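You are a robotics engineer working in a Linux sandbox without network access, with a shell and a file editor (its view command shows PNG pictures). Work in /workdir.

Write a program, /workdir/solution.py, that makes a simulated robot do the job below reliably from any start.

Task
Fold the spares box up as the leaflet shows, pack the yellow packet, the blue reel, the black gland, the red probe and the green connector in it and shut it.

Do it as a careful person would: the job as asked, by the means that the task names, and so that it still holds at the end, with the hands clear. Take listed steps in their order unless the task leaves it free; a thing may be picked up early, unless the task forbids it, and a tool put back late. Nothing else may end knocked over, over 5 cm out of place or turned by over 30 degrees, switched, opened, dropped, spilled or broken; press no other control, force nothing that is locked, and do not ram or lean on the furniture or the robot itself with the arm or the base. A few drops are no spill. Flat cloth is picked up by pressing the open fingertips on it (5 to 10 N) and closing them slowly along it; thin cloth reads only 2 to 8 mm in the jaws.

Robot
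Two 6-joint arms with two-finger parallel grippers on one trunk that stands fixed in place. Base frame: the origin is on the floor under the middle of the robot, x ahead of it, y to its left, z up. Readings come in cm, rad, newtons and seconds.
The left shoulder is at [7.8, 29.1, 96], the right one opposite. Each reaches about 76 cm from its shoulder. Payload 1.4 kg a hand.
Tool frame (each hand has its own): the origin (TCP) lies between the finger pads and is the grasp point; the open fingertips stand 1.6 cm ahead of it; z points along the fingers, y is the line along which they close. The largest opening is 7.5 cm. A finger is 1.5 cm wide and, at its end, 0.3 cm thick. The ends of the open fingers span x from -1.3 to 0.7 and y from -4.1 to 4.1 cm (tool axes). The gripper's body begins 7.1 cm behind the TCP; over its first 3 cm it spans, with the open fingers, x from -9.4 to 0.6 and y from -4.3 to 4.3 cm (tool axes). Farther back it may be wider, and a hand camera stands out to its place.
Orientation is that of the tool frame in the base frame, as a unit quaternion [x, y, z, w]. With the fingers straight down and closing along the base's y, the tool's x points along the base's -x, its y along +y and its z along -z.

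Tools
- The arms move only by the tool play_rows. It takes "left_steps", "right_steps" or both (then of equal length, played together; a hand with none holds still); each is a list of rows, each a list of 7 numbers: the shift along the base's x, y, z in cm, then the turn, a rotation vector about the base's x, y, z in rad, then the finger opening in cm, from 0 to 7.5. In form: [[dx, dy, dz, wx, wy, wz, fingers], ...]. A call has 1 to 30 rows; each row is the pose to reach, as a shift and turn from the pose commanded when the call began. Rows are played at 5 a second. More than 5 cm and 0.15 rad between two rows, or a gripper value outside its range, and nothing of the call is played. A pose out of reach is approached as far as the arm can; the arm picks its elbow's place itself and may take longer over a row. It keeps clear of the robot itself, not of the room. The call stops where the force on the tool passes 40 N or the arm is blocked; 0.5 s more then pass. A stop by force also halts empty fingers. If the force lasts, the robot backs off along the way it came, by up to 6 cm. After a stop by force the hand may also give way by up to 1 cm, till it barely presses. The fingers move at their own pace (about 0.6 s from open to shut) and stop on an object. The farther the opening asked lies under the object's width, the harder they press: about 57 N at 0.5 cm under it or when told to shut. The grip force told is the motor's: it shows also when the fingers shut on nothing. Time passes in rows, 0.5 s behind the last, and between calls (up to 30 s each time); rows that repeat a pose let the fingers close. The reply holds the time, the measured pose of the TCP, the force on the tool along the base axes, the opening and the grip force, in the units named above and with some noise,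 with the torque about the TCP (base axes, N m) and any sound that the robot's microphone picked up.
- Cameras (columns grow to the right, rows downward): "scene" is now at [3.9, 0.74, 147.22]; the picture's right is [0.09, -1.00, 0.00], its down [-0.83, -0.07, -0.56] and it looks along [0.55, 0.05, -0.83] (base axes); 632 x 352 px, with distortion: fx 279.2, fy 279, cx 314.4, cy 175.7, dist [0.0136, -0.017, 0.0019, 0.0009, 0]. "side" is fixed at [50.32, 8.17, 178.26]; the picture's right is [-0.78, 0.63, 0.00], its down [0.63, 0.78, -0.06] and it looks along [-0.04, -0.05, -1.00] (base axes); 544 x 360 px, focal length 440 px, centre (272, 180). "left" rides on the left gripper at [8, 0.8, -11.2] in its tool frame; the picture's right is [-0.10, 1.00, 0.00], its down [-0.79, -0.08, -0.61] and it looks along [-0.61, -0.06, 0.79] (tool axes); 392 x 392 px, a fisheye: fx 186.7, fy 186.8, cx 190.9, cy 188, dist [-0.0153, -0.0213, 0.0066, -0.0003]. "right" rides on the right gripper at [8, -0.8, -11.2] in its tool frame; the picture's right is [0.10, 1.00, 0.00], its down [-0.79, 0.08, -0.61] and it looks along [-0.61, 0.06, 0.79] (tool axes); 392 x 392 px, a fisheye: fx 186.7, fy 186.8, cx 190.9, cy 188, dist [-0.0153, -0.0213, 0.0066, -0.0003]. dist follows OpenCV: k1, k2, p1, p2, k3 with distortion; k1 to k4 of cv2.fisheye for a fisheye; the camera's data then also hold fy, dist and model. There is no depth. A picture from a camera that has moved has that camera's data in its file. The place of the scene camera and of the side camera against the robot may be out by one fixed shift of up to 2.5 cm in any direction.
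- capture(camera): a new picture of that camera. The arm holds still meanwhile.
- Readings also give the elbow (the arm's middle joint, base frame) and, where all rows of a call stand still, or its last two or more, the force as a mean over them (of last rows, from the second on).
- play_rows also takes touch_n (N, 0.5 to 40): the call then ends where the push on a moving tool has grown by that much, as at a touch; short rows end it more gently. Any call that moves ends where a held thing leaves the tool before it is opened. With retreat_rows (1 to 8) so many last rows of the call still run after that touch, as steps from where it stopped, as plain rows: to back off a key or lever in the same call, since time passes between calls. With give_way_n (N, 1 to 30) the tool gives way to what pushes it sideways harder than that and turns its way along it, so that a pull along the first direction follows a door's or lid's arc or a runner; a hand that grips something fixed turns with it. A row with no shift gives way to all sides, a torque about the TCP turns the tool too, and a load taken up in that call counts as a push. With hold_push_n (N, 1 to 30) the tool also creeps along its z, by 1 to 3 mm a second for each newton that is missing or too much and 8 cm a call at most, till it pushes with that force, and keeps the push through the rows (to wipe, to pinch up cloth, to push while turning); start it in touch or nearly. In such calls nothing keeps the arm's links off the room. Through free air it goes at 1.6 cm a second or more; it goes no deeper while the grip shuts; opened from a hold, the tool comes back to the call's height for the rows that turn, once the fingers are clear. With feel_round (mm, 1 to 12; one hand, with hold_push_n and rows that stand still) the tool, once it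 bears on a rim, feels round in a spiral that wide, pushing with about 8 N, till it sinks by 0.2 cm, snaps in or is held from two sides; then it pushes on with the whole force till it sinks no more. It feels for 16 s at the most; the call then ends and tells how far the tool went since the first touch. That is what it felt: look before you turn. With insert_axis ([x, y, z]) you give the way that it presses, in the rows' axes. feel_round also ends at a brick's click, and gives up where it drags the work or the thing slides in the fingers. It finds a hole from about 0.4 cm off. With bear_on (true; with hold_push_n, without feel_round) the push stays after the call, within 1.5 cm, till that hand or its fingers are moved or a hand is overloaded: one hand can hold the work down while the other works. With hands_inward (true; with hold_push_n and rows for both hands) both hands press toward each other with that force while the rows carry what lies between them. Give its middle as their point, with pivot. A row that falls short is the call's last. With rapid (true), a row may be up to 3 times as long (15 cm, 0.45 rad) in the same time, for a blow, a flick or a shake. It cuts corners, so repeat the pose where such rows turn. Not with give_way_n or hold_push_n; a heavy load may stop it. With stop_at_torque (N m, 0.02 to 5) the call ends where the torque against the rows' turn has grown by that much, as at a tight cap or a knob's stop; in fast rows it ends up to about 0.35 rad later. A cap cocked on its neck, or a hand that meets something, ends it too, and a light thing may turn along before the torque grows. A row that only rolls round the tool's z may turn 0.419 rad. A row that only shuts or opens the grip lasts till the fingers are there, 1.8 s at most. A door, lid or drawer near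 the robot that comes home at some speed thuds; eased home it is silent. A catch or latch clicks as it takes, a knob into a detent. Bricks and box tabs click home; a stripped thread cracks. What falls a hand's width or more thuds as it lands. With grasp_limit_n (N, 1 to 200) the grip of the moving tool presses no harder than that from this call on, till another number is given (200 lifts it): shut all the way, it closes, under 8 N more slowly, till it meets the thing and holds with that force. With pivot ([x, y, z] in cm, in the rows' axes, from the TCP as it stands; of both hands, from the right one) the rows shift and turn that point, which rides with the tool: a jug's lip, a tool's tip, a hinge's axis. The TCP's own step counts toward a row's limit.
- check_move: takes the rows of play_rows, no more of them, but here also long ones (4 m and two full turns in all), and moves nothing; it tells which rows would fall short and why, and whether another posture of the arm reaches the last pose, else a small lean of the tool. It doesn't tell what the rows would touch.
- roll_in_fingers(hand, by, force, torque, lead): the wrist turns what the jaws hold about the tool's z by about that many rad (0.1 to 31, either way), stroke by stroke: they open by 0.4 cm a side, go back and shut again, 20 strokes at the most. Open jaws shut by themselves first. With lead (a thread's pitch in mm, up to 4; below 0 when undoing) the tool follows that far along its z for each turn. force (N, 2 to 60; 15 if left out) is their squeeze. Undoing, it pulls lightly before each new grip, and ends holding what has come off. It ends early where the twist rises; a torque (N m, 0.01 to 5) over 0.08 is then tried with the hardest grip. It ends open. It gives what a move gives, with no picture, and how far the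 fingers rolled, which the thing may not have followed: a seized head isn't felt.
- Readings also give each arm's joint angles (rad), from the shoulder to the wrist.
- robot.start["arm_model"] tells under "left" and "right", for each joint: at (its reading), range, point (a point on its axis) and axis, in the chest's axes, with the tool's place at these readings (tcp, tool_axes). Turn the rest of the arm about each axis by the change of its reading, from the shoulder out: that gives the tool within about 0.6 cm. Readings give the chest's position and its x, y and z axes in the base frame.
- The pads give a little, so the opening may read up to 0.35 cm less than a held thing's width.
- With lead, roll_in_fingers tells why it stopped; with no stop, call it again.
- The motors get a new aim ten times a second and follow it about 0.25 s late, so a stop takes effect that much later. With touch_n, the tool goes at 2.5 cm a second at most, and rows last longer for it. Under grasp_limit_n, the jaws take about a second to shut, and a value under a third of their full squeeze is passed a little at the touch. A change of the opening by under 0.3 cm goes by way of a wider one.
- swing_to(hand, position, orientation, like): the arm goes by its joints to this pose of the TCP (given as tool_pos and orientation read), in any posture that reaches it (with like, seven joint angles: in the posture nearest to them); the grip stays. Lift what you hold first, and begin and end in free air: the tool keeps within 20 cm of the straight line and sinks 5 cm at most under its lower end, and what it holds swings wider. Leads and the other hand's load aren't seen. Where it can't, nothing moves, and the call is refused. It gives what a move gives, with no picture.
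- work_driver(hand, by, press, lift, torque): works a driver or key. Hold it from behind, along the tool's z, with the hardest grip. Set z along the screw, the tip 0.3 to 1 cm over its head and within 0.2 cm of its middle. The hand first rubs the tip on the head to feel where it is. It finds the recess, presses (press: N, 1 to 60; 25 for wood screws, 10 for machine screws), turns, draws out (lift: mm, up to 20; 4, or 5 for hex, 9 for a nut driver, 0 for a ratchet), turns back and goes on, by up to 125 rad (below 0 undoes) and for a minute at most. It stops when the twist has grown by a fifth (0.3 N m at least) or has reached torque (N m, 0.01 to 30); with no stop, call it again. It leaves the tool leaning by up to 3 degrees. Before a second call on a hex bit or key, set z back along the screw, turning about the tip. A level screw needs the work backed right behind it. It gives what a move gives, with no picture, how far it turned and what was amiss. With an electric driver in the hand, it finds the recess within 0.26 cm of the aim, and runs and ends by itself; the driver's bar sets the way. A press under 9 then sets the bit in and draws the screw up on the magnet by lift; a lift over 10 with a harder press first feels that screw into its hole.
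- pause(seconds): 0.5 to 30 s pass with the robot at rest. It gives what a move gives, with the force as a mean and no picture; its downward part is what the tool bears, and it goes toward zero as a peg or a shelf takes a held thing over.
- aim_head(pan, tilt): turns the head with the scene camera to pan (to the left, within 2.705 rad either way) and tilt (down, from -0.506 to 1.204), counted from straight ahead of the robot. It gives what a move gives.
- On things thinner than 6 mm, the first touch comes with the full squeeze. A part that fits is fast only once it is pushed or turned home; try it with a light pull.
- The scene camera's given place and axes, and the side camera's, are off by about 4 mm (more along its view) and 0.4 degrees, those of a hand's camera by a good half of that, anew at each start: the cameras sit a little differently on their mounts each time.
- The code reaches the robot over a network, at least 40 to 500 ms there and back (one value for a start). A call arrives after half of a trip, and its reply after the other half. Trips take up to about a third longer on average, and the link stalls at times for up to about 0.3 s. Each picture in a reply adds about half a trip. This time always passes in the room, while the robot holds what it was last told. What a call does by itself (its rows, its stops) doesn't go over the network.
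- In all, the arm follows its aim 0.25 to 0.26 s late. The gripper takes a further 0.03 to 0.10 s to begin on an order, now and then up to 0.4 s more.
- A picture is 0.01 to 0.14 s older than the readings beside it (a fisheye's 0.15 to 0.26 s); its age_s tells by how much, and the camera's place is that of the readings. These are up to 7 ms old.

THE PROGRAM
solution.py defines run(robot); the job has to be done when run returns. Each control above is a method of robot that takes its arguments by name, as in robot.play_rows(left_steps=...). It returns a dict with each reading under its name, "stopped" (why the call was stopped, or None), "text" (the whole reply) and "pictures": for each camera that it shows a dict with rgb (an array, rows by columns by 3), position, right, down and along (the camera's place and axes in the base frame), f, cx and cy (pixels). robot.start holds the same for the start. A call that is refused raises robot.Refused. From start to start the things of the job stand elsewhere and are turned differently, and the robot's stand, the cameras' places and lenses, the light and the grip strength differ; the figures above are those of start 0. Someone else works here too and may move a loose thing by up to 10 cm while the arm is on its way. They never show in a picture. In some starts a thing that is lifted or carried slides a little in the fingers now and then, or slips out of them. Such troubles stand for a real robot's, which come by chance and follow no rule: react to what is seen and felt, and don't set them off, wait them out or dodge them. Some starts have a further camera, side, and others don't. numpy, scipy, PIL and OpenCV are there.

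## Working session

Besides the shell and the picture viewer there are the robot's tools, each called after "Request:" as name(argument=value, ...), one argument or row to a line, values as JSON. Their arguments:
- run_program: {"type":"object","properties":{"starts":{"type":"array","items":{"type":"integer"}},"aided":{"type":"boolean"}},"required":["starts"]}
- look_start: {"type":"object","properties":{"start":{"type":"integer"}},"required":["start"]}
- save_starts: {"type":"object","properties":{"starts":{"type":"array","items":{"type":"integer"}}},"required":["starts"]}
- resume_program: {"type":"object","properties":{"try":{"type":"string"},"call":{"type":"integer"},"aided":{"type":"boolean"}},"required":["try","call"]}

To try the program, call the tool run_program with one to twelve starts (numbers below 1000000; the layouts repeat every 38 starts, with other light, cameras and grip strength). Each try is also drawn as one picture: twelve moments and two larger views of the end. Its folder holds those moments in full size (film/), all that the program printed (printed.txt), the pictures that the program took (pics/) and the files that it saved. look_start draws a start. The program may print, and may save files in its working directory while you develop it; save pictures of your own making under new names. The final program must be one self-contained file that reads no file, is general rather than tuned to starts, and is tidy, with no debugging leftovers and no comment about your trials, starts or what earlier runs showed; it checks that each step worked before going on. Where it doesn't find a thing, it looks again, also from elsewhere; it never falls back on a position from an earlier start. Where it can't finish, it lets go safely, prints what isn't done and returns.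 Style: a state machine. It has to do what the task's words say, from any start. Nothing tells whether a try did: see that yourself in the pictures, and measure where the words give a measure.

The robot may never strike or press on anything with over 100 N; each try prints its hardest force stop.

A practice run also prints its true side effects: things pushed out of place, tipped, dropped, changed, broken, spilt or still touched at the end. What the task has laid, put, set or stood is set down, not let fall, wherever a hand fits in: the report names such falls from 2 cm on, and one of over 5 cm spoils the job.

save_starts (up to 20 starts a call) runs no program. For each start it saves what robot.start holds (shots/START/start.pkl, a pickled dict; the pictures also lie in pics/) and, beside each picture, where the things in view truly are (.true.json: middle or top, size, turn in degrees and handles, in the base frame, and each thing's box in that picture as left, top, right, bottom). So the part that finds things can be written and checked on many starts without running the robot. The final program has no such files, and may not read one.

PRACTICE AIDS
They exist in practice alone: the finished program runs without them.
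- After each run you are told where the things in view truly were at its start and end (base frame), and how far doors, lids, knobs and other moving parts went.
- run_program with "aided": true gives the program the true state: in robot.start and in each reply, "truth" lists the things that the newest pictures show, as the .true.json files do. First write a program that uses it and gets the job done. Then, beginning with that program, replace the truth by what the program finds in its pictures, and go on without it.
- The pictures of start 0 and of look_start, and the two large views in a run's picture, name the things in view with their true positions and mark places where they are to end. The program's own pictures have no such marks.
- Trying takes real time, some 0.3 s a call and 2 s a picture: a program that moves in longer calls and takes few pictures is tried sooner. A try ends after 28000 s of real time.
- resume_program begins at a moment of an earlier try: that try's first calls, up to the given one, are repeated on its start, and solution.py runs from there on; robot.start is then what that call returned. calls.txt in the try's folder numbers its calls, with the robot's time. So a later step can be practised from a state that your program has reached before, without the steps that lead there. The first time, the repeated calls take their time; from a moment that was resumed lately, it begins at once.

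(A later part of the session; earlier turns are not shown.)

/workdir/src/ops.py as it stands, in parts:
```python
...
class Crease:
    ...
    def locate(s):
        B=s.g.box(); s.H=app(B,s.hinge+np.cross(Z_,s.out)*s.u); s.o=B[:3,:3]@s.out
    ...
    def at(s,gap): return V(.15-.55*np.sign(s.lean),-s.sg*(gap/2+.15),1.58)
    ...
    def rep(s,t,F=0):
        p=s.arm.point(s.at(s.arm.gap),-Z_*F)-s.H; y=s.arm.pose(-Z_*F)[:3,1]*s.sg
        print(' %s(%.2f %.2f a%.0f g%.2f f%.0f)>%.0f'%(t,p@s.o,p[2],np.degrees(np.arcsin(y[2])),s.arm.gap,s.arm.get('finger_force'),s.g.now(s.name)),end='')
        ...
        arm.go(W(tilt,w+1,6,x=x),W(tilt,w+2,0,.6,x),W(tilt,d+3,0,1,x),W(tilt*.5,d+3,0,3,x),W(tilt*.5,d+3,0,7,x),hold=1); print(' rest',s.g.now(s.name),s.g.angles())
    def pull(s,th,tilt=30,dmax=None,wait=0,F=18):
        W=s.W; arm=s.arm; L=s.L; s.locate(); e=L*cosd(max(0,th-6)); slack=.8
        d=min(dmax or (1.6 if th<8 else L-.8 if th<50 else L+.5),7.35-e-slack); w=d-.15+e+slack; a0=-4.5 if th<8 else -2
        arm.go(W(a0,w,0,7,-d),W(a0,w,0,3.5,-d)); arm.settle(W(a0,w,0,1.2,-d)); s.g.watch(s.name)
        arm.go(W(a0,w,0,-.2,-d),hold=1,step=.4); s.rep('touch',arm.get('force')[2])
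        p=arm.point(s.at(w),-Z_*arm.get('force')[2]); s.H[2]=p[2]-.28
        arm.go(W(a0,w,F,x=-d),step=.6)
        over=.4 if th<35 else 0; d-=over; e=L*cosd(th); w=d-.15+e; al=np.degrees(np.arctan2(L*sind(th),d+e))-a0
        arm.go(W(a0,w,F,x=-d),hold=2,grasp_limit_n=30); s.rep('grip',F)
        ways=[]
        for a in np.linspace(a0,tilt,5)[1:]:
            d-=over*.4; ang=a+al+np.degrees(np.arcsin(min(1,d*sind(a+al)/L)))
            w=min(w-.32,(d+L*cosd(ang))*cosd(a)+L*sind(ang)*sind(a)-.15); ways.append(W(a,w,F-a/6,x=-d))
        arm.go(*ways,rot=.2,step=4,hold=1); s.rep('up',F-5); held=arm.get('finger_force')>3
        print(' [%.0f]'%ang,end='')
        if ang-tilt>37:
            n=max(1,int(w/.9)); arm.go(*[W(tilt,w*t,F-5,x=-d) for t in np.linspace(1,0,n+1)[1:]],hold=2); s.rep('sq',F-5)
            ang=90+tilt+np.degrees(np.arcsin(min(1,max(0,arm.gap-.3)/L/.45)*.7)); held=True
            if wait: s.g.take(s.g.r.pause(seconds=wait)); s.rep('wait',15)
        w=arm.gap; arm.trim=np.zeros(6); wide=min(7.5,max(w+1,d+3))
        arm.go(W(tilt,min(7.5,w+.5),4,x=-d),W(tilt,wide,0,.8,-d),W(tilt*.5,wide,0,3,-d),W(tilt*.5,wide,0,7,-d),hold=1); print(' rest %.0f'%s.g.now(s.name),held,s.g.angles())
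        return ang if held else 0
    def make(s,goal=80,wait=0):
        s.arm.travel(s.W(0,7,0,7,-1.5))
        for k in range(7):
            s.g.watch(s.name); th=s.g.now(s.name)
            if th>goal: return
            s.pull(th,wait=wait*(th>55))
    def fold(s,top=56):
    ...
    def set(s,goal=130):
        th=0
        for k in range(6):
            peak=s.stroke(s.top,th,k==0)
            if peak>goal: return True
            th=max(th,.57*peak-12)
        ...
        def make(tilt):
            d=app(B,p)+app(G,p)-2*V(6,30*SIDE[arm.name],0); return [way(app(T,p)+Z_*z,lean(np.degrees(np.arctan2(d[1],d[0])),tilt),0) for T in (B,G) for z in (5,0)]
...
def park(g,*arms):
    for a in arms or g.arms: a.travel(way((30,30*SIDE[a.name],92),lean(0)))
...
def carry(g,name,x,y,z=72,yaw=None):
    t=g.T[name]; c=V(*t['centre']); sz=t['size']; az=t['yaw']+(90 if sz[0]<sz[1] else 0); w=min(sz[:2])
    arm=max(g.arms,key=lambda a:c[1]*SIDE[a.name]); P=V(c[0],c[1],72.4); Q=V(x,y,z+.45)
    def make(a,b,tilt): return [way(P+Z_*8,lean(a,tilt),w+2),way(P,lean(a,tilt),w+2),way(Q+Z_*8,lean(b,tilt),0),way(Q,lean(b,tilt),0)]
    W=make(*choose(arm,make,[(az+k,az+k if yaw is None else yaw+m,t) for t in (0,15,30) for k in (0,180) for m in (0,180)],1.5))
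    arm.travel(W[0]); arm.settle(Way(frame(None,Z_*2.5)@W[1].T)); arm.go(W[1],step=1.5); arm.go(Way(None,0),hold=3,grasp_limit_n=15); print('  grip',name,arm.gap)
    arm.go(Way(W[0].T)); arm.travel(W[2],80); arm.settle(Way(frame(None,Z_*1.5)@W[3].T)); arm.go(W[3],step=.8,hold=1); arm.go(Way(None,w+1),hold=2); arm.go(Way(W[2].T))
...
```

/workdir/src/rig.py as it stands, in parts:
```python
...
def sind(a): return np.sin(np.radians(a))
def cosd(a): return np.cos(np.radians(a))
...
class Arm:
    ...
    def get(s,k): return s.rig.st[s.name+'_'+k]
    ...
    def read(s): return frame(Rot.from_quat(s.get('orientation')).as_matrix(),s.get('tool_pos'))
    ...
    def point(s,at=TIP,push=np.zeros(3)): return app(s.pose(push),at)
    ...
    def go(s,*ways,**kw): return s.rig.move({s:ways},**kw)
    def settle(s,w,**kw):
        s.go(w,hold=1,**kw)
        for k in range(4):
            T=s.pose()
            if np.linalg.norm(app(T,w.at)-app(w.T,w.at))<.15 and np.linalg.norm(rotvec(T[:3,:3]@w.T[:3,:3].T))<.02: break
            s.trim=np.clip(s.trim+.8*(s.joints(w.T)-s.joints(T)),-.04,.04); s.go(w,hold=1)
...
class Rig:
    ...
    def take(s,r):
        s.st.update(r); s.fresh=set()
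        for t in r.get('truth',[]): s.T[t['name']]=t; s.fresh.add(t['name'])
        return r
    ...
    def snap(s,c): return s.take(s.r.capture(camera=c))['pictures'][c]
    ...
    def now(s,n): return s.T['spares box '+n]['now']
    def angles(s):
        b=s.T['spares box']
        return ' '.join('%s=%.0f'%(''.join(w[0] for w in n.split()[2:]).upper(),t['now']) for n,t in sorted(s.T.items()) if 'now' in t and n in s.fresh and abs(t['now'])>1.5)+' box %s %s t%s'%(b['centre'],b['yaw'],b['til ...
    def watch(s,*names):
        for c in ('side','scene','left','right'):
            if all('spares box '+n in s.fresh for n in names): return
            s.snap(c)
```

Request:
run_program(
  starts=[33],
  aided=true,
)

```text
start 33: the program ran to its end; ended at 971 s after 502 calls; force stops 5, the hardest at 40 N; side effects: none; picture: runs/039_start33/film.png
truly, at the start (base frame, cm): spares box middle [39.9, 2.1, 72.1], turned -176.0 degrees; yellow packet middle [37.2, 27.1, 73.0], turned 24.0 degrees; spares box inside top [39.9, 1.9, 72.3], turned -176.0 degrees; blue reel middle [60.2, 26.9, 72.9], turned -42.0 degrees; black gland middle [33.8, 36.4, 73.1], turned 178.0 degrees; red probe middle [52.7, -43.5, 73.0], turned 3.0 degrees; green connector middle [60.2, -18.3, 73.0], turned -63.0 degrees; surge arrester socket middle [37.0, -58.5, 74.3], turned -83.0 degrees; black plug-in fuse middle [35.0, -66.0, 73.1], turned -86.0 degrees; black fuse holder middle [50.0, -60.5, 75.1], turned -94.0 degrees; red fuse holder middle [50.0, -66.5, 75.1], turned -85.0 degrees; red plug-in fuse middle [35.0, -72.0, 73.1], turned -98.0 degrees; spares box right front ear middle [27.5, 11.0, 72.1], turned to -0.0 degrees (shut 90.0, open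 0.0); spares box inner wall middle [38.8, 17.5, 72.1], turned to -0.0 degrees (shut 90.0, open 0.0); spares box wall top middle [39.0, 14.7, 72.1], turned to -0.0 degrees (shut 90.0, open 0.0); spares box front wall middle [39.2, 11.8, 72.1], turned to -0.0 degrees (shut 90.0, open 0.0)
truly, at the end (base frame, cm): spares box middle [43.7, 1.7, 72.2], turned 175.0 degrees; yellow packet middle [37.2, 27.1, 73.0], turned 24.0 degrees; spares box inside top [43.7, 1.5, 72.3], turned 175.0 degrees; blue reel middle [60.2, 26.9, 72.9], turned -42.0 degrees; black gland middle [33.8, 36.4, 73.1], turned 178.0 degrees; red probe middle [52.7, -43.5, 73.0], turned 3.0 degrees; green connector middle [60.2, -18.3, 73.0], turned -63.0 degrees; spares box left lid wing middle [52.6, -18.4, 72.2], turned to 0.1 degrees (shut 90.0, open 0.0); spares box left back ear middle [54.5, -9.0, 72.2], turned to 0.2 degrees (shut 90.0, open 0.0); spares box lid middle [42.1, -17.2, 72.2], turned to 0.0 degrees (shut 90.0, open 0.0); spares box lid flap middle [41.3, -25.9, 72.2], turned to 0.3 degrees (shut 90.0, open 0.0); spares box back wall middle [42.9, -8.0, 72.2], turned to -0.0 degrees (shut 90.0, open 0.0); spares box left side middle [55.4, 0.6, 72.2], turned to 0.1 degrees (shut 90.0, open 0.0); spares box right lid wing middle [31.5, -16.6, 72.2], turned to 0.2 degrees (shut 90.0, open 0.0); spares box right back ear middle [31.2, -7.0, 72.2], turned to 0.3 degrees (shut 90.0, open 0.0); spares box right front ear middle [32.9, 12.4, 72.2], turned to 0.5 degrees (shut 90.0, open 0.0)
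truly, parts that move: spares box right front ear turns from 90 (shut) to 0 (open) degrees: -0 at the start, -0 to 0.6 on the way, 0.5 at the end; spares box inner wall turns from 90 (shut) to 0 (open) degrees: -0 at the start, -0 to -0 on the way, -0 at the end; spares box wall top turns from 90 (shut) to 0 (open) degrees: -0 at the start, -0 to -0 on the way, -0 at the end; spares box front wall turns from 90 (shut) to 0 (open) degrees: -0 at the start, -0 to 0.2 on the way, 0 at the end; spares box right lid wing turns from 90 (shut) to 0 (open) degrees: 0 at the start, 0 to 0.2 on the way, 0.2 at the end; spares box lid flap turns from 90 (shut) to 0 (open) degrees: 0 at the start, 0 to 0.3 on the way, 0.3 at the end; spares box lid turns from 90 (shut) to 0 (open) degrees: 0 at the start, -0.2 to 0.1 on the way, 0 at the end; spares box right back ear turns from 90 (shut) to 0 (open) degrees: 0 at the start, 0 to 0.4 on the way, 0.3 at the end
```

```bash
cd /workdir && grep . $(ls -d runs/* | tail -1)/printed.txt | cut -c1-200
```

```text
right side left (0, -1, 0, np.float64(5.17559083444954))
0 4 0.1 -0.1 -0.6 (0.02 -0.36 a-5.1 g6.14 f4) (0.31 -0.38 a-3.8 g6.11 f4) (0.31 -0.38 a-3.8 g6.11 f4) (0.01 0.10 a0.9 g5.77 f6) (-0.10 0.44 a3.6 g5.74 f5) OK 6
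0 7 0.1 -0.1 -0.6 (0.32 -0.17 a-4.5 g6.03 f0) (0.58 -0.30 a-3.6 g6.00 f0) (0.53 -0.30 a-3.2 g5.92 f4) (-0.08 0.16 a0.7 g5.33 f6) (-0.58 0.43 a3.7 g4.83 f0) -- 1
  stopped: stopped in row 4 (left hand): the force on the tool passed its limit at 40 N (the readings are from after the stop); the commanded pose is now the measured one
1 4 0.1 -0.1 -0.6 (0.87 -0.13 a-4.2 g6.84 f0) (1.09 -0.16 a-2.5 g6.80 f0) (0.68 -0.16 a-2.3 g6.54 f2) (-0.06 0.27 a-3.5 g6.11 f0) (-0.65 0.50 a4.4 g4.78 f0) -- 1
1 7 0.1 -0.1 -0.6 (0.86 -0.12 a-4.5 g6.76 f0) (1.09 -0.12 a-2.2 g6.74 f0) (0.45 -0.14 a-2.4 g6.14 f6) (-0.09 0.27 a1.4 g5.73 f5) (-0.14 0.55 a3.9 g5.72 f4) OK 8
0 4 -0.3 0.1 0.6 (-1.07 0.29 a-5.6 g5.97 f0) (-0.72 0.15 a-0.2 g5.90 f0) (-0.75 0.17 a0.0 g5.77 f6) (-2.05 0.29 a1.5 g4.62 f0) (-2.00 0.61 a5.4 g4.76 f0) -- 0
0 7 -0.3 0.1 0.6 (-0.96 0.26 a-5.0 g6.03 f0) (-0.61 0.16 a-0.1 g5.98 f0) (-0.66 0.15 a-0.0 g5.80 f7) (-1.91 0.32 a1.9 g4.72 f0) (-1.99 0.58 a5.3 g4.71 f0) -- 0
1 4 -0.3 0.1 0.6 (0.48 0.10 a-3.2 g6.81 f0) (0.63 -0.15 a-2.1 g6.80 f0) (-0.09 -0.12 a-2.3 g6.11 f6) (-0.14 0.38 a2.4 g6.10 f5) (-0.18 0.66 a4.8 g6.09 f5) OK 9
1 7 -0.3 0.1 0.6 (0.54 -0.03 a-3.2 g6.86 f0) (0.79 -0.13 a-2.1 g6.80 f0) (-0.06 -0.13 a-2.2 g6.08 f5) (-0.12 0.36 a2.2 g6.03 f5) (-0.17 0.62 a4.6 g6.02 f5) OK 8
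0 4 0.1 0.1 0.1 (-0.68 0.30 a-6.0 g6.01 f0) (-0.17 0.06 a-0.1 g5.97 f0) (-0.32 0.16 a-0.0 g5.77 f5) (-1.66 0.28 a1.4 g4.70 f0) (-1.69 0.51 a4.5 g4.74 f0) -- 0
0 7 0.1 0.1 0.1 (-0.43 0.23 a-5.6 g6.07 f0) (0.02 0.09 a-0.0 g5.98 f0) (-0.14 0.15 a-0.0 g5.83 f6) (-1.31 0.31 a2.0 g4.81 f0) (-1.51 0.62 a5.6 g4.72 f0) -- 0
  stopped: stopped in row 4 (left hand): the force on the tool passed its limit at 40 N (the readings are from after the stop); the commanded pose is now the measured one
1 4 0.1 0.1 0.1 (0.76 -0.05 a-3.9 g6.81 f0) (1.02 -0.13 a-2.1 g6.82 f0) (-0.15 0.25 a-4.0 g6.04 f0) (-0.15 0.28 a1.6 g5.64 f4) (-0.16 0.59 a4.5 g5.63 f4) OK 8
  stopped: stopped in row 3 (left hand): the force on the tool passed its limit at 40 N (the readings are from after the stop); the commanded pose is now the measured one
1 7 0.1 0.1 0.1 (0.89 -0.09 a-3.6 g6.81 f0) (1.11 -0.16 a-2.3 g6.76 f0) (-0.14 0.28 a-4.0 g6.01 f0) (-0.12 0.33 a2.1 g5.46 f8) (-0.18 0.57 a4.6 g5.43 f8) OK 8
0 4 0.3 0.1 -0.7 (-0.57 0.34 a-6.7 g5.98 f0) (-0.13 0.11 a-0.6 g5.92 f0) (0.01 0.05 a-0.1 g5.69 f3) (-1.37 0.26 a1.4 g4.60 f0) (-1.35 0.59 a5.2 g4.75 f0) -- 0
0 7 0.3 0.1 -0.7 (-0.28 0.19 a-6.8 g6.01 f0) (0.21 -0.15 a-2.4 g6.02 f0) (0.01 -0.15 a-2.5 g5.79 f10) (-0.15 0.24 a1.2 g5.80 f8) (-0.17 0.53 a3.9 g5.81 f8) OK 7
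  stopped: stopped in row 4 (left hand): the force on the tool passed its limit at 40 N (the readings are from after the stop); the commanded pose is now the measured one
1 4 0.3 0.1 -0.7 (1.09 -0.09 a-4.3 g6.81 f0) (1.47 -0.23 a-2.1 g6.78 f0) (0.22 0.26 a-3.6 g6.13 f0) (-0.11 0.20 a1.0 g5.39 f6) (-0.17 0.51 a3.9 g5.33 f5) OK 8
  stopped: stopped in row 3 (left hand): the force on the tool passed its limit at 40 N (the readings are from after the stop); the commanded pose is now the measured one
1 7 0.3 0.1 -0.7 (1.07 -0.07 a-4.2 g6.83 f0) (1.33 -0.16 a-2.2 g6.80 f0) (0.17 0.24 a-3.7 g6.25 f0) (-0.24 0.34 a2.2 g5.62 f9) (-0.25 0.62 a4.8 g5.63 f9) OK 8
right side right (0, 1, 0, np.float64(3.212767886030001))
0 4 0.2 -0.2 0.3 (0.01 -0.10 a-4.7 g6.00 f0) (0.30 -0.12 a-1.7 g6.00 f1) (0.17 -0.13 a-1.7 g5.80 f6) (0.04 0.38 a2.3 g5.81 f6) (-0.01 0.67 a4.9 g5.77 f5) OK 8
0 7 0.2 -0.2 0.3 (-0.06 -0.02 a-5.4 g6.04 f1) (0.41 -0.12 a-1.9 g6.05 f0) (0.24 -0.12 a-2.0 g5.98 f6) (0.08 0.34 a1.9 g5.95 f5) (-0.00 0.66 a4.7 g5.94 f4) OK 8
1 4 0.2 -0.2 0.3 (0.95 -0.09 a-3.3 g6.74 f0) (1.21 -0.06 a-1.9 g6.75 f1) (0.50 -0.09 a-2.2 g6.24 f5) (0.00 0.41 a2.3 g5.78 f4) (-0.01 0.74 a5.1 g5.78 f3) OK 9
1 7 0.2 -0.2 0.3 (1.07 -0.10 a-3.1 g6.80 f0) (1.36 -0.17 a-1.9 g6.76 f0) (0.18 -0.11 a-2.3 g5.76 f6) (0.02 0.37 a1.7 g5.77 f5) (-0.01 0.63 a4.3 g5.76 f4) OK 8
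0 4 -0.2 0.1 0.1 (-0.69 0.31 a-5.9 g5.96 f0) (-0.31 0.12 a0.1 g5.92 f0) (-0.42 0.18 a0.2 g5.77 f7) (-1.45 0.34 a1.7 g4.92 f0) (-1.80 0.63 a4.9 g4.66 f0) -- 0
0 7 -0.2 0.1 0.1 (-0.60 0.25 a-5.8 g6.01 f0) (-0.32 0.15 a0.2 g5.96 f0) (-0.32 0.12 a0.2 g5.76 f6) (-1.43 0.32 a1.5 g4.97 f0) (-1.63 0.53 a3.7 g4.76 f0) -- 0
1 4 -0.2 0.1 0.1 (0.46 -0.08 a-3.8 g6.76 f0) (0.67 -0.06 a-1.9 g6.78 f1) (0.19 -0.11 a-2.2 g6.25 f6) (0.01 0.41 a1.9 g6.27 f4) (-0.01 0.66 a4.2 g6.24 f3) OK 8
1 7 -0.2 0.1 0.1 (0.55 0.03 a-3.8 g6.77 f0) (0.73 -0.07 a-2.0 g6.75 f0) (0.23 -0.08 a-2.2 g6.18 f6) (-0.01 0.35 a1.8 g6.16 f5) (-0.03 0.62 a3.9 g6.15 f4) OK 7
0 4 -0.1 -0.0 -0.7 (-0.14 0.12 a-6.3 g5.96 f0) (0.33 -0.05 a-2.0 g6.00 f1) (0.29 -0.14 a-2.2 g5.81 f5) (-0.00 0.26 a0.8 g5.81 f5) (-0.03 0.58 a3.7 g5.80 f4) OK 7
0 7 -0.1 -0.0 -0.7 (-0.09 0.15 a-7.0 g6.00 f0) (0.36 -0.07 a-2.1 g6.00 f1) (0.31 -0.14 a-2.3 g5.78 f5) (0.01 0.32 a1.3 g5.77 f4) (-0.01 0.60 a4.1 g5.76 f4) OK 8
1 4 -0.1 -0.0 -0.7 (0.57 -0.10 a-4.4 g6.74 f0) (0.82 -0.15 a-1.9 g6.72 f0) (0.31 -0.16 a-2.0 g6.18 f6) (-0.01 0.28 a1.3 g6.14 f5) (-0.02 0.54 a3.3 g6.17 f4) OK 7
1 7 -0.1 -0.0 -0.7 (0.69 -0.07 a-4.2 g6.89 f0) (1.00 -0.07 a-1.8 g6.90 f0) (0.36 -0.17 a-2.1 g6.22 f8) (0.01 0.34 a1.6 g6.16 f4) (-0.01 0.62 a4.1 g6.14 f5) OK 8
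0 4 -0.2 0.1 0.2 (-0.99 0.41 a-5.8 g6.01 f0) (-0.44 0.16 a0.2 g6.00 f0) (-0.73 0.21 a0.1 g5.76 f4) (-1.93 0.39 a2.0 g4.69 f0) (-2.01 0.63 a5.1 g4.69 f0) -- 0
0 7 -0.2 0.1 0.2 (-0.97 0.30 a-6.0 g6.03 f0) (-0.55 0.18 a0.1 g5.96 f0) (-0.59 0.19 a0.2 g5.84 f7) (-1.94 0.38 a1.9 g4.69 f0) (-2.00 0.70 a5.5 g4.74 f0) -- 0
1 4 -0.2 0.1 0.2 (0.59 0.00 a-3.3 g6.85 f0) (0.82 -0.04 a-1.9 g6.86 f1) (0.06 -0.06 a-2.2 g6.14 f5) (-0.04 0.41 a1.9 g6.14 f4) (-0.06 0.71 a4.9 g6.14 f4) OK 8
1 7 -0.2 0.1 0.2 (0.63 0.02 a-3.4 g6.84 f0) (0.89 -0.04 a-1.8 g6.82 f1) (0.48 -0.10 a-2.1 g6.47 f5) (0.01 0.41 a2.2 g6.14 f8) (0.01 0.71 a4.8 g6.12 f7) OK 8
left lid wing right (0, 1, 0, np.float64(4.344952731509473))
0 4 0.1 -0.0 0.7 (0.28 -0.15 a-3.2 g5.14 f0) (0.52 -0.20 a-1.8 g5.15 f0) (0.04 -0.24 a-2.4 g4.72 f6) (0.07 0.20 a2.8 g4.72 f4) (-0.02 0.46 a5.8 g4.66 f4) OK 9
0 7 0.1 -0.0 0.7 (0.08 -0.15 a-3.3 g5.16 f0) (0.39 -0.16 a-1.7 g5.17 f1) (0.16 -0.14 a-2.0 g4.90 f6) (0.02 0.21 a2.8 g4.90 f5) (-0.02 0.45 a5.6 g4.89 f5) OK 9
1 4 0.1 -0.0 0.7 (1.08 -0.17 a-2.6 g5.99 f0) (1.38 -0.17 a-2.0 g6.00 f2) (-0.01 -0.24 a-2.4 g4.85 f20) (0.02 0.16 a2.3 g4.86 f5) (-0.03 0.43 a5.4 g4.88 f4) OK 9
1 7 0.1 -0.0 0.7 (1.15 -0.13 a-2.3 g5.92 f0) (1.48 -0.15 a-2.0 g5.92 f0) (0.05 -0.26 a-2.8 g4.76 f6) (-0.02 0.14 a2.3 g4.75 f4) (0.01 0.51 a5.7 g4.66 f6) OK 9
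0 4 0.3 0.1 0.2 (0.38 -0.16 a-4.1 g5.19 f0) (0.78 -0.15 a-2.1 g5.20 f0) (-0.03 -0.27 a-2.9 g4.62 f6) (-0.01 0.15 a2.5 g4.63 f5) (-0.08 0.41 a5.4 g4.61 f4) OK 9
0 7 0.3 0.1 0.2 (0.39 -0.16 a-3.7 g5.15 f0) (0.65 -0.22 a-2.0 g5.14 f1) (0.19 -0.19 a-2.5 g4.59 f7) (0.02 0.16 a2.2 g4.58 f6) (-0.02 0.43 a5.5 g4.57 f6) OK 9
1 4 0.3 0.1 0.2 (1.51 0.16 a-2.4 g5.90 f0) (1.62 -0.08 a-2.2 g5.83 f0) (0.28 -0.11 a-2.7 g4.50 f8) (0.10 0.17 a2.1 g4.47 f4) (0.07 0.55 a5.5 g4.46 f3) OK 9
1 7 0.3 0.1 0.2 (1.28 -0.20 a-2.9 g5.94 f0) (1.55 -0.17 a-2.2 g5.91 f0) (0.05 -0.27 a-2.7 g4.61 f14) (0.05 0.17 a2.3 g4.61 f6) (0.00 0.44 a5.8 g4.61 f4) OK 10
0 4 0.1 -0.0 -0.5 (0.32 -0.15 a-4.7 g5.22 f0) (0.68 -0.17 a-2.7 g5.14 f0) (0.33 -0.24 a-2.7 g4.91 f3) (0.02 0.12 a1.8 g4.67 f5) (-0.03 0.35 a4.5 g4.66 f5) OK 8
0 7 0.1 -0.0 -0.5 (0.25 -0.14 a-4.5 g5.15 f0) (0.73 -0.18 a-2.6 g5.15 f0) (0.30 -0.21 a-2.7 g4.84 f6) (0.05 0.13 a2.0 g4.68 f4) (-0.04 0.40 a5.0 g4.63 f4) OK 9
1 4 0.1 -0.0 -0.5 (1.14 -0.17 a-3.7 g5.94 f0) (1.47 -0.16 a-3.0 g5.88 f0) (0.72 -0.19 a-2.6 g4.85 f5) (0.04 0.08 a1.4 g4.26 f5) (-0.05 0.38 a5.0 g4.27 f4) OK 8
1 7 0.1 -0.0 -0.5 (1.08 -0.20 a-3.9 g5.91 f0) (1.36 -0.16 a-2.8 g5.84 f0) (0.70 -0.22 a-2.5 g5.09 f6) (0.04 0.08 a1.6 g4.54 f6) (-0.04 0.34 a4.7 g4.51 f5) OK 8
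0 4 0.1 0.0 -0.3 (0.05 -0.14 a-4.6 g5.15 f0) (0.35 -0.20 a-2.4 g5.15 f0) (0.21 -0.17 a-2.4 g4.97 f7) (0.02 0.14 a2.0 g4.96 f6) (-0.03 0.37 a4.6 g4.93 f5) OK 9
0 7 0.1 0.0 -0.3 (0.16 -0.14 a-4.1 g5.16 f0) (0.44 -0.29 a-2.6 g5.16 f1) (0.27 -0.16 a-2.6 g4.87 f5) (0.06 0.14 a2.0 g4.81 f5) (0.02 0.42 a4.9 g4.80 f4) OK 9
1 4 0.1 0.0 -0.3 (1.10 -0.20 a-3.2 g5.96 f0) (1.35 -0.16 a-2.3 g5.88 f0) (0.45 -0.22 a-2.3 g5.12 f3) (0.03 0.12 a2.0 g4.76 f6) (-0.05 0.40 a5.0 g4.77 f5) OK 9
1 7 0.1 0.0 -0.3 (1.25 -0.19 a-2.9 g5.98 f0) (1.54 -0.19 a-2.4 g5.91 f0) (0.77 -0.22 a-2.4 g5.17 f6) (0.09 0.10 a1.9 g4.65 f6) (0.04 0.41 a5.3 g4.64 f5) OK 9
{(0, 4): np.float64(0.5833333333333334), (0, 7): np.float64(0.5833333333333334), (1, 4): np.float64(0.9166666666666666), (1, 7): np.float64(1.0)}
```

```bash
cd /workdir
python3 - <<'E'
p='/workdir/src/ops.py'; s=open(p).read()
a=s.index("    def pull(s"); b=s.index("    def make(s,goal")
s=s[:a]+'''    def pull(s,th,tilt=30,wait=0,dmax=9):
        W=s.W; arm=s.arm; L=s.L; s.locate(); e=L*cosd(max(0,th-6)); slack=.9; flat=th<8; deep=th>50
        d=min(dmax,.9 if flat else L+.5 if deep else 2.6,7.55-e-slack); w=d-.15+e+slack; a0=-3.3 if flat else -1.5; F=24 if flat else 20
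        arm.go(W(a0,w,0,7,-d),W(a0,w,0,3.5,-d)); arm.settle(W(a0,w,0,1.2,-d)); s.g.watch(s.name)
        arm.go(W(a0,w,0,-.3,-d),hold=1,step=.5); s.rep('touch',3)
        p=arm.point(s.at(w),-Z_*3)-s.H; s.H[2]+=p[2]-(.4 if flat else .28); x=p@s.o
        arm.go(W(a0,w,F,x=x),step=.6)
        def span(a,ang): return (d+L*cosd(ang))*cosd(a)+L*sind(ang)*sind(a)-.15 if ang<90+a else d*sind(ang)/sind(ang-a)
        if deep:
            arm.go(*[W(a,min(w-.3*k-.3,span(a,ang)),F-a/8,x=x) for k,(a,ang) in enumerate(((3,max(th,70)),(12,85),(22,100),(tilt,120)))],rot=.1,grasp_limit_n=25); s.rep('up',F-4)
        else:
            low=L-.4 if flat else 0
            arm.go(W(a0,span(a0,th),F,x=x,cmd=low),hold=3,grasp_limit_n=6); s.rep('grip',F)
            if flat: arm.go(*[W(a,span(0,0)-.15,F,x=x,cmd=low) for a in (-3,-2.7,-2.4,-2.1,-1.8,-1.5,-1.2,-.8,-.4,0,1,2)]); s.rep('sweep',F)
            w=arm.gap; d=max(0,w+.15-L*cosd(th)); al=np.degrees(np.arctan2(L*sind(th),d+L*cosd(th)))-a0; ways=[]
            for a in np.linspace(0,tilt,7)[1:]:
                ang=a+al+np.degrees(np.arcsin(min(1,d*sind(a+al)/L))); ways.append(W(a,span(a,ang),F-(F-15)*a/tilt,x=x,cmd=low*.8))
            arm.go(*ways,rot=.2,step=4,hold=1); s.rep('up',15); print(' [%.0f]'%ang,end='')
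        if deep or ang-tilt>37 and arm.gap>1:
            w=arm.gap; n=max(1,int(w/.9)); arm.go(*[W(tilt,w*t,15,x=x,cmd=w*t if deep else 0) for t in np.linspace(1,.2,n+1)[1:]],W(tilt,w*.2,15,x=x,cmd=0),hold=3,grasp_limit_n=30); s.rep('sq',15)
            if wait: s.g.take(s.g.r.pause(seconds=wait)); s.rep('wait',15)
        w=arm.gap; arm.trim=np.zeros(6); x=(arm.point(s.at(w))-s.H)@s.o; wide=min(7.5,max(w+1,3-x))
        arm.go(W(tilt,w,3,x=x,cmd=min(7.5,w+.5)),W(tilt,wide,0,.8,x),W(tilt*.5,wide,0,3,x),W(tilt*.5,wide,0,7,x),hold=1); print(' rest %.0f'%s.g.now(s.name),s.g.angles())
'''+s[b:]
s=s.replace("def make(s,goal=80,wait=0):","def make(s,goal=80,wait=0,dmax=9):").replace("s.pull(th,wait=wait*(th>55))","s.pull(th,s.top,wait*(th>50),dmax)").replace("for k in range(7):","for k in range(6):")
open(p,'w').write(s)
E
cat > solution.py <<'E'
import sys; sys.path.insert(0,'/workdir/src')
from ops import *
def run(robot):
    g=Rig(robot,33); park(g)
    carry(g,'yellow packet',50,36); park(g); g.snap('side')
    c=Crease(g,[g.left],'inner wall',(0,-12.93),(0,-1),4.92,(0,),35); c.make(20,0,.7)
    for n,sx in (('left',-1),('right',1)):
        Crease(g,[g.left],n+' side',(9.15*sx,0),(sx,0),5.1,(0,-2,2,-4,4),33).make(80,5)
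    park(g,g.left)
    for n,sx in (('left',-1),('right',1)):
        c=Crease(g,[g.right],n+' lid wing',(8.68*sx,20.5),(sx,0),4.27,(0,-1,1),33); c.make(85,2)
    c=Crease(g,[g.right],'lid flap',(0,25.57),(0,1),4.33,(0,-2,2),33); c.make(85,10)
    park(g)
    g.snap('side'); print(g.angles()); print('\n'*3000)
E
cat > pr.sh <<'E'
#!/bin/bash
grep . $(ls -d /workdir/runs/* | tail -1)/printed.txt | cut -c1-${1:-300}
E
chmod +x pr.sh
```

```text
(no output)
```

Request:
run_program(
  starts=[33],
  aided=true,
)

```text
start 33: the program crashed; ended at 322 s after 175 calls; force stops 3, the hardest at 40 N; side effects: spares box is still touched; picture: runs/040_start33/film.png
truly, at the start (base frame, cm): spares box middle [39.9, 2.1, 72.1], turned -176.0 degrees; yellow packet middle [37.2, 27.1, 73.0], turned 24.0 degrees; spares box inside top [39.9, 1.9, 72.3], turned -176.0 degrees; blue reel middle [60.2, 26.9, 72.9], turned -42.0 degrees; black gland middle [33.8, 36.4, 73.1], turned 178.0 degrees; red probe middle [52.7, -43.5, 73.0], turned 3.0 degrees; green connector middle [60.2, -18.3, 73.0], turned -63.0 degrees; surge arrester socket middle [37.0, -58.5, 74.3], turned -83.0 degrees; black plug-in fuse middle [35.0, -66.0, 73.1], turned -86.0 degrees; black fuse holder middle [50.0, -60.5, 75.1], turned -94.0 degrees; red fuse holder middle [50.0, -66.5, 75.1], turned -85.0 degrees; red plug-in fuse middle [35.0, -72.0, 73.1], turned -98.0 degrees; spares box right front ear middle [27.5, 11.0, 72.1], turned to -0.0 degrees (shut 90.0, open 0.0); spares box inner wall middle [38.8, 17.5, 72.1], turned to -0.0 degrees (shut 90.0, open 0.0); spares box wall top middle [39.0, 14.7, 72.1], turned to -0.0 degrees (shut 90.0, open 0.0);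 spares box front wall middle [39.2, 11.8, 72.1], turned to -0.0 degrees (shut 90.0, open 0.0)
truly, at the end (base frame, cm): spares box middle [41.7, 2.3, 72.1], turned -178.0 degrees; yellow packet middle [49.6, 35.8, 73.0], turned 24.0 degrees; spares box inside top [41.7, 2.1, 72.3], turned -178.0 degrees; blue reel middle [60.2, 26.9, 72.9], turned -42.0 degrees; black gland middle [33.8, 36.4, 73.1], turned 178.0 degrees; red probe middle [52.7, -43.5, 73.0], turned 3.0 degrees; green connector middle [60.2, -18.3, 73.0], turned -63.0 degrees; spares box right side middle [30.1, 1.8, 72.8], turned to 15.5 degrees (shut 90.0, open 0.0); spares box right front ear middle [29.7, 11.6, 72.8], turned to 0.0 degrees (shut 90.0, open 0.0); spares box right back ear middle [30.5, -7.9, 72.8], turned to 0.3 degrees (shut 90.0, open 0.0); spares box front wall middle [41.3, 12.0, 72.2], turned to 0.5 degrees (shut 90.0, open 0.0); spares box wall top middle [41.2, 14.9, 72.2], turned to 2.0 degrees (shut 90.0, open 0.0); spares box back wall middle [42.1, -7.4, 72.2], turned to 0.0 degrees (shut 90.0, open 0.0); spares box inner wall middle [41.1, 17.6, 73.1], turned to 18.5 degrees (shut 90.0, open 0.0); spares box right lid wing middle [31.8, -17.4, 72.2], turned to 0.2 degrees (shut 90.0, open 0.0); spares box left side middle [53.4, 2.8, 72.2], turned to 0.1 degrees (shut 90.0, open 0.0)
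truly, parts that move: spares box right front ear turns from 90 (shut) to 0 (open) degrees: -0 at the start, -0 to 0.1 on the way, 0 at the end; spares box inner wall turns from 90 (shut) to 0 (open) degrees: -0 at the start, -0.4 to 44.1 on the way, 18.5 at the end; spares box wall top turns from 90 (shut) to 0 (open) degrees: -0 at the start, -0 to 17.3 on the way, 2 at the end; spares box front wall turns from 90 (shut) to 0 (open) degrees: -0 at the start, -0.5 to 0.5 on the way, 0.5 at the end; spares box right lid wing turns from 90 (shut) to 0 (open) degrees: 0 at the start, 0 to 0.2 on the way, 0.2 at the end; spares box lid flap turns from 90 (shut) to 0 (open) degrees: 0 at the start, 0 to 0 on the way, 0 at the end; spares box lid turns from 90 (shut) to 0 (open) degrees: 0 at the start, 0 to 0 on the way, -0 at the end; spares box right back ear turns from 90 (shut) to 0 (open) degrees: 0 at the start, 0 to 0.3 on the way, 0.3 at the end
0
right side left (-2, -1, 0, np.float64(2.2822721050074346))
 touch(-1.03 0.29 a-3 g6.74 f0)>0  stopped: stopped in row 4 (left hand): the force on the tool passed its limit at 40 N (the readings are from after the stop); the commanded pose is now the measured one
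 grip(-1.18 0.71 a-4 g5.91 f0)>0 sweep(-0.72 0.19 a2 g5.61 f5)>5 up(-0.42 0.30 a33 g3.62 f0)>0 [41] rest 0 IW=19 WT=2 box [41.2, 2.3, 72.1] -177.0 t0
 touch(-1.01 0.38 a-4 g6.73 f0)>0  stopped: stopped in row 4 (left hand): the force on the tool passed its limit at 40 N (the readings are from after the stop); the commanded pose is now the measured one
 grip(-1.13 0.64 a-4 g5.70 f0)>1 sweep(-0.60 0.12 a2 g5.36 f6)>6 up(-0.54 0.24 a32 g3.74 f0)>4 [39] rest 4 IW=19 RS=4 WT=2 box [41.1, 2.4, 72.1] -177.0 t0
 touch(-1.18 0.37 a-4 g6.81 f0)>4 grip(-0.92 0.16 a-3 g5.88 f8)>4 sweep(-0.99 0.15 a2 g5.89 f7)>10 up(-0.50 0.24 a32 g3.71 f0)>14 [47] rest 14 IW=19 RS=14 WT=2 box [41.5, 2.3, 72.1] -177.0 t0
 touch(-1.70 0.22 a-2 g7.41 f0)>14  stopped: stopped in row 4 (left hand): the force on the tool passed its limit at 40 N (the readings are from after the stop); the commanded pose is now the measured one
 grip(-1.28 0.55 a-2 g5.78 f0)>16Traceback (most recent call last):
  File "<frozen runpy>", line 203, in _run_module_as_main
  File "<frozen runpy>", line 88, in _run_code
  File "solution.py", line 8, in run
    Crease(g,[g.left],n+' side',(9.15*sx,0),(sx,0),5.1,(0,-2,2,-4,4),33).make(80,5)
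    ~~~~~~~~~~~~~~~~~~~~~~~~~~~~~~~~~~~~~~~~~~~~~~~~~~~~~~~~~~~~~~~~~~~~~~~~~^^^^^^
  File "/workdir/src/ops.py", line 88, in make
    s.pull(th,s.top,wait*(th>50),dmax)
    ~~~~~~^^^^^^^^^^^^^^^^^^^^^^^^^^^^
  File "/workdir/src/ops.py", line 77, in pull
    arm.go(*ways,rot=.2,step=4,hold=1); s.rep('up',15); print(' [%.0f]'%ang,end='')
    ~~~~~~^^^^^^^^^^^^^^^^^^^^^^^^^^^^
  File "/workdir/src/rig.py", line 47, in go
    def go(s,*ways,**kw): return s.rig.move({s:ways},**kw)
                                 ~~~~~~~~~~^^^^^^^^^^^^^^^
  File "/workdir/src/rig.py", line 94, in move
    r=s.take(s.r.play_rows(**rows,**kw))
             ~~~~~~~~~~~~~^^^^^^^^^^^^^
           ~~~~~~~~~~~~^^
Refused: row 1 steps farther than a row can; nothing moved
```

```bash
/workdir/pr.sh | sed 's/ box.*//'
```

```text
  choose left (24.0, 24.0, 0) 4.7
  grip yellow packet 3.37
inner wall left (0, 1, 0, np.float64(4.100696035121261))
 touch(-0.85 0.32 a-4 g6.36 f0)>-0 grip(-0.71 0.15 a-2 g6.08 f4)>-0 sweep(-0.74 0.17 a1 g5.42 f4)>2 up(-0.41 0.28 a34 g3.63 f0)>-0 [43] rest -0 
 touch(-0.71 0.29 a-3 g6.34 f0)>-0 grip(-0.50 0.17 a-2 g6.11 f5)>-0 sweep(-0.62 0.17 a1 g5.29 f5)>3 up(-0.59 0.28 a34 g5.14 f4)>25 [42] rest 7 IW=7
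 touch(-0.70 0.25 a-3 g6.32 f0)>7 grip(-0.65 0.23 a-2 g5.88 f6)>7 sweep(-0.66 0.23 a2 g5.36 f6)>10 up(-0.65 0.34 a34 g5.18 f4)>29 [49] rest 8 IW=8 WT=2
 touch(-0.72 0.17 a-1 g6.35 f0)>8 grip(-0.42 0.21 a-1 g5.06 f12)>10 up(-0.29 0.39 a35 g4.69 f5)>37 [47] rest 13 IW=13
 touch(-0.69 0.19 a-1 g6.30 f0)>13 grip(-0.54 0.18 a-2 g5.08 f20)>14 up(-0.35 0.37 a35 g4.61 f5)>41 [52] rest 16 IW=16
 touch(-0.80 0.19 a-2 g6.28 f0)>16 grip(-0.70 0.20 a-1 g5.17 f3)>16 up(-0.28 0.50 a36 g4.33 f1)>44 [57] rest 19 IW=19
left side left (4, -1, 10, np.float64(0.20493279416920362))
 touch(-0.80 0.35 a-3 g6.71 f0)>0 grip(-0.26 0.20 a-2 g5.78 f5)>0 sweep(-0.47 0.09 a2 g5.73 f5)>5 up(-0.34 0.38 a32 g3.76 f0)>0 [41] rest 0 IW=19
 touch(-0.75 0.28 a-3 g6.75 f0)>0 grip(-0.13 0.17 a-2 g5.71 f8)>0 sweep(-0.37 0.13 a2 g5.68 f7)>5 up(-0.28 0.46 a32 g3.67 f0)>0 [41] rest 0 IW=19 WT=2
 touch(-0.75 0.34 a-3 g6.72 f0)>0 grip(0.00 0.16 a-2 g5.62 f5)>0 sweep(-0.26 0.08 a2 g5.60 f4)>5 up(-0.11 0.41 a31 g3.58 f0)>0 [41] rest 0 IW=19 WT=2
 touch(-0.75 0.31 a-3 g6.74 f0)>0 grip(-0.17 0.21 a-2 g5.77 f5)>0 sweep(-0.30 0.21 a3 g5.77 f4)>5 up(-0.31 0.45 a32 g3.88 f0)>0 [42] rest 0 IW=19 WT=2
 touch(-0.72 0.34 a-3 g6.74 f0)>0 grip(-0.16 0.16 a-2 g5.90 f5)>0 sweep(-0.44 0.08 a2 g5.75 f4)>5 up(-0.33 0.40 a31 g3.83 f0)>0 [42] rest 0 IW=19 WT=2
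 touch(-0.82 0.33 a-3 g6.76 f0)>0 grip(-0.31 0.10 a-2 g5.83 f15)>0 sweep(-0.39 0.12 a3 g5.79 f5)>6 up(-0.37 0.39 a32 g3.84 f0)>0 [42] rest 0 IW=19 WT=2
right side left (-2, -1, 0, np.float64(2.2822721050074346))
 touch(-1.03 0.29 a-3 g6.74 f0)>0  stopped: stopped in row 4 (left hand): the force on the tool passed its limit at 40 N (the readings are from after the stop); the commanded pose is now the measured one
 grip(-1.18 0.71 a-4 g5.91 f0)>0 sweep(-0.72 0.19 a2 g5.61 f5)>5 up(-0.42 0.30 a33 g3.62 f0)>0 [41] rest 0 IW=19 WT=2
 touch(-1.01 0.38 a-4 g6.73 f0)>0  stopped: stopped in row 4 (left hand): the force on the tool passed its limit at 40 N (the readings are from after the stop); the commanded pose is now the measured one
 grip(-1.13 0.64 a-4 g5.70 f0)>1 sweep(-0.60 0.12 a2 g5.36 f6)>6 up(-0.54 0.24 a32 g3.74 f0)>4 [39] rest 4 IW=19 RS=4 WT=2
 touch(-1.18 0.37 a-4 g6.81 f0)>4 grip(-0.92 0.16 a-3 g5.88 f8)>4 sweep(-0.99 0.15 a2 g5.89 f7)>10 up(-0.50 0.24 a32 g3.71 f0)>14 [47] rest 14 IW=19 RS=14 WT=2
 touch(-1.70 0.22 a-2 g7.41 f0)>14  stopped: stopped in row 4 (left hand): the force on the tool passed its limit at 40 N (the readings are from after the stop); the commanded pose is now the measured one
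 grip(-1.28 0.55 a-2 g5.78 f0)>16Traceback (most recent call last):
  File "<frozen runpy>", line 203, in _run_module_as_main
  File "<frozen runpy>", line 88, in _run_code
  File "solution.py", line 8, in run
    Crease(g,[g.left],n+' side',(9.15*sx,0),(sx,0),5.1,(0,-2,2,-4,4),33).make(80,5)
    ~~~~~~~~~~~~~~~~~~~~~~~~~~~~~~~~~~~~~~~~~~~~~~~~~~~~~~~~~~~~~~~~~~~~~~~~~^^^^^^
  File "/workdir/src/ops.py", line 88, in make
    s.pull(th,s.top,wait*(th>50),dmax)
    ~~~~~~^^^^^^^^^^^^^^^^^^^^^^^^^^^^
  File "/workdir/src/ops.py", line 77, in pull
    arm.go(*ways,rot=.2,step=4,hold=1); s.rep('up',15); print(' [%.0f]'%ang,end='')
    ~~~~~~^^^^^^^^^^^^^^^^^^^^^^^^^^^^
  File "/workdir/src/rig.py", line 47, in go
    def go(s,*ways,**kw): return s.rig.move({s:ways},**kw)
                                 ~~~~~~~~~~^^^^^^^^^^^^^^^
  File "/workdir/src/rig.py", line 94, in move
    r=s.take(s.r.play_rows(**rows,**kw))
             ~~~~~~~~~~~~~^^^^^^^^^^^^^
           ~~~~~~~~~~~~^^
Refused: row 1 steps farther than a row can; nothing moved
```

```bash
cd /workdir
python3 - <<'E'
p='/workdir/src/ops.py'; s=open(p).read()
a=s.index("    def pull(s"); b=s.index("    def make(s,goal")
s=s[:a]+'''    def pull(s,th,tilt=48,wait=0,dmax=9):
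        W=s.W; arm=s.arm; L=s.L; s.locate(); e=L*cosd(max(0,th-6)); slack=.9; flat=th<8; deep=th>55
        d=min(dmax,.8 if flat else L+.4 if deep else 2.0,7.55-e-slack); w=d-.15+e+slack; a0=-3.3 if flat else -1.5; F=21 if flat else 19
        if deep: tilt=min(tilt,36)
        arm.go(W(a0,w,0,7,-d),W(a0,w,0,3.5,-d)); arm.settle(W(a0,w,0,1.2,-d)); s.g.watch(s.name)
        arm.go(W(a0,w,0,-.3,-d),hold=1,step=.5); s.rep('touch',3)
        p=arm.point(s.at(w),-Z_*3)-s.H; s.H[2]+=p[2]-(.4 if flat else .28); x=p@s.o
        arm.go(W(a0,w,F,x=x),step=.6); print(' F',arm.get('force'),end='')
        def span(a,ang): return (d+L*cosd(ang))*cosd(a)+L*sind(ang)*sind(a)-.15 if ang<90+a else d*sind(ang)/sind(ang-a)
        def press(a): return F-(F-11.5)*max(0,a-10)/40
        if deep:
            arm.go(*[W(a,min(w-.3*k-.3,span(a,ang)),press(a),x=x) for k,(a,ang) in enumerate(((3,max(th,70)),(14,85),(25,100),(tilt,122)))],rot=.1,grasp_limit_n=25); s.rep('up',F-4)
        else:
            low=L-.4 if flat else 0
            arm.go(W(a0,span(a0,th),F,x=x,cmd=low),hold=3,grasp_limit_n=7); s.rep('grip',F)
            if flat: arm.go(*[W(a,span(0,0)-.15,F,x=x,cmd=low) for a in (-3,-2.7,-2.4,-2.1,-1.8,-1.5,-1.2,-.8,-.4,0,1,2,3.5)]); s.rep('sweep',F)
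            w=arm.gap; d=max(0,w+.15-L*cosd(th)); al=np.degrees(np.arctan2(L*sind(th),d+L*cosd(th)))-a0; ways=[]
            arm.go(W(3.5*flat,w,F,x=x,cmd=low),grasp_limit_n=11)
            for a in np.linspace(3.5,tilt,9)[1:]:
                ang=a+al+np.degrees(np.arcsin(min(1,d*sind(a+al)/L))); ways.append(W(a,span(a,ang),press(a),x=x,cmd=low*.8))
            arm.go(*ways,rot=.14,step=4,hold=1); s.rep('up',press(tilt)); print(' [%.0f]'%ang,end='')
        if deep or th>30 and arm.gap>1:
            w=arm.gap; n=max(1,int(w/.9)); arm.go(*[W(tilt,w*t,press(tilt),x=x,cmd=w*t if deep else 0) for t in np.linspace(1,.2,n+1)[1:]],W(tilt,w*.2,press(tilt),x=x,cmd=0),hold=3,grasp_limit_n=30); s.rep('sq',press(tilt))
            if wait: s.g.take(s.g.r.pause(seconds=wait)); s.rep('wait',15)
        w=arm.gap; arm.trim=np.zeros(6); x=(arm.point(s.at(w))-s.H)@s.o; wide=min(7.5,max(w+1,3-x))
        arm.go(W(tilt,w,3,x=x,cmd=min(7.5,w+.5)),W(tilt,wide,0,.8,x),W(tilt*.5,wide,0,3,x),W(tilt*.5,wide,0,7,x),hold=1); print(' rest %.0f'%s.g.now(s.name),s.g.angles())
'''+s[b:]
open(p,'w').write(s)
E
sed -i 's/,33)\.make/,48).make/; s/,33); c.make/,48); c.make/g; s/(0,),35)/(0,),48)/; s/c.make(20,0,.7)/c.make(14,0,.6)/' solution.py
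sed -i "s/carry(g,'yellow packet',50,36); park(g); g.snap('side')/carry(g,'yellow packet',50,36); carry(g,'green connector',55,-34); park(g); g.snap('side'); drag(g,38,7,190); park(g); g.snap('side')/" solution.py; cat solution.py
```

```text
import sys; sys.path.insert(0,'/workdir/src')
from ops import *
def run(robot):
    g=Rig(robot,33); park(g)
    carry(g,'yellow packet',50,36); carry(g,'green connector',55,-34); park(g); g.snap('side'); drag(g,38,7,190); park(g); g.snap('side')
    c=Crease(g,[g.left],'inner wall',(0,-12.93),(0,-1),4.92,(0,),48); c.make(14,0,.6)
    for n,sx in (('left',-1),('right',1)):
        Crease(g,[g.left],n+' side',(9.15*sx,0),(sx,0),5.1,(0,-2,2,-4,4),48).make(80,5)
    park(g,g.left)
    for n,sx in (('left',-1),('right',1)):
        c=Crease(g,[g.right],n+' lid wing',(8.68*sx,20.5),(sx,0),4.27,(0,-1,1),48); c.make(85,2)
    c=Crease(g,[g.right],'lid flap',(0,25.57),(0,1),4.33,(0,-2,2),48); c.make(85,10)
    park(g)
    g.snap('side'); print(g.angles()); print('\n'*3000)
```

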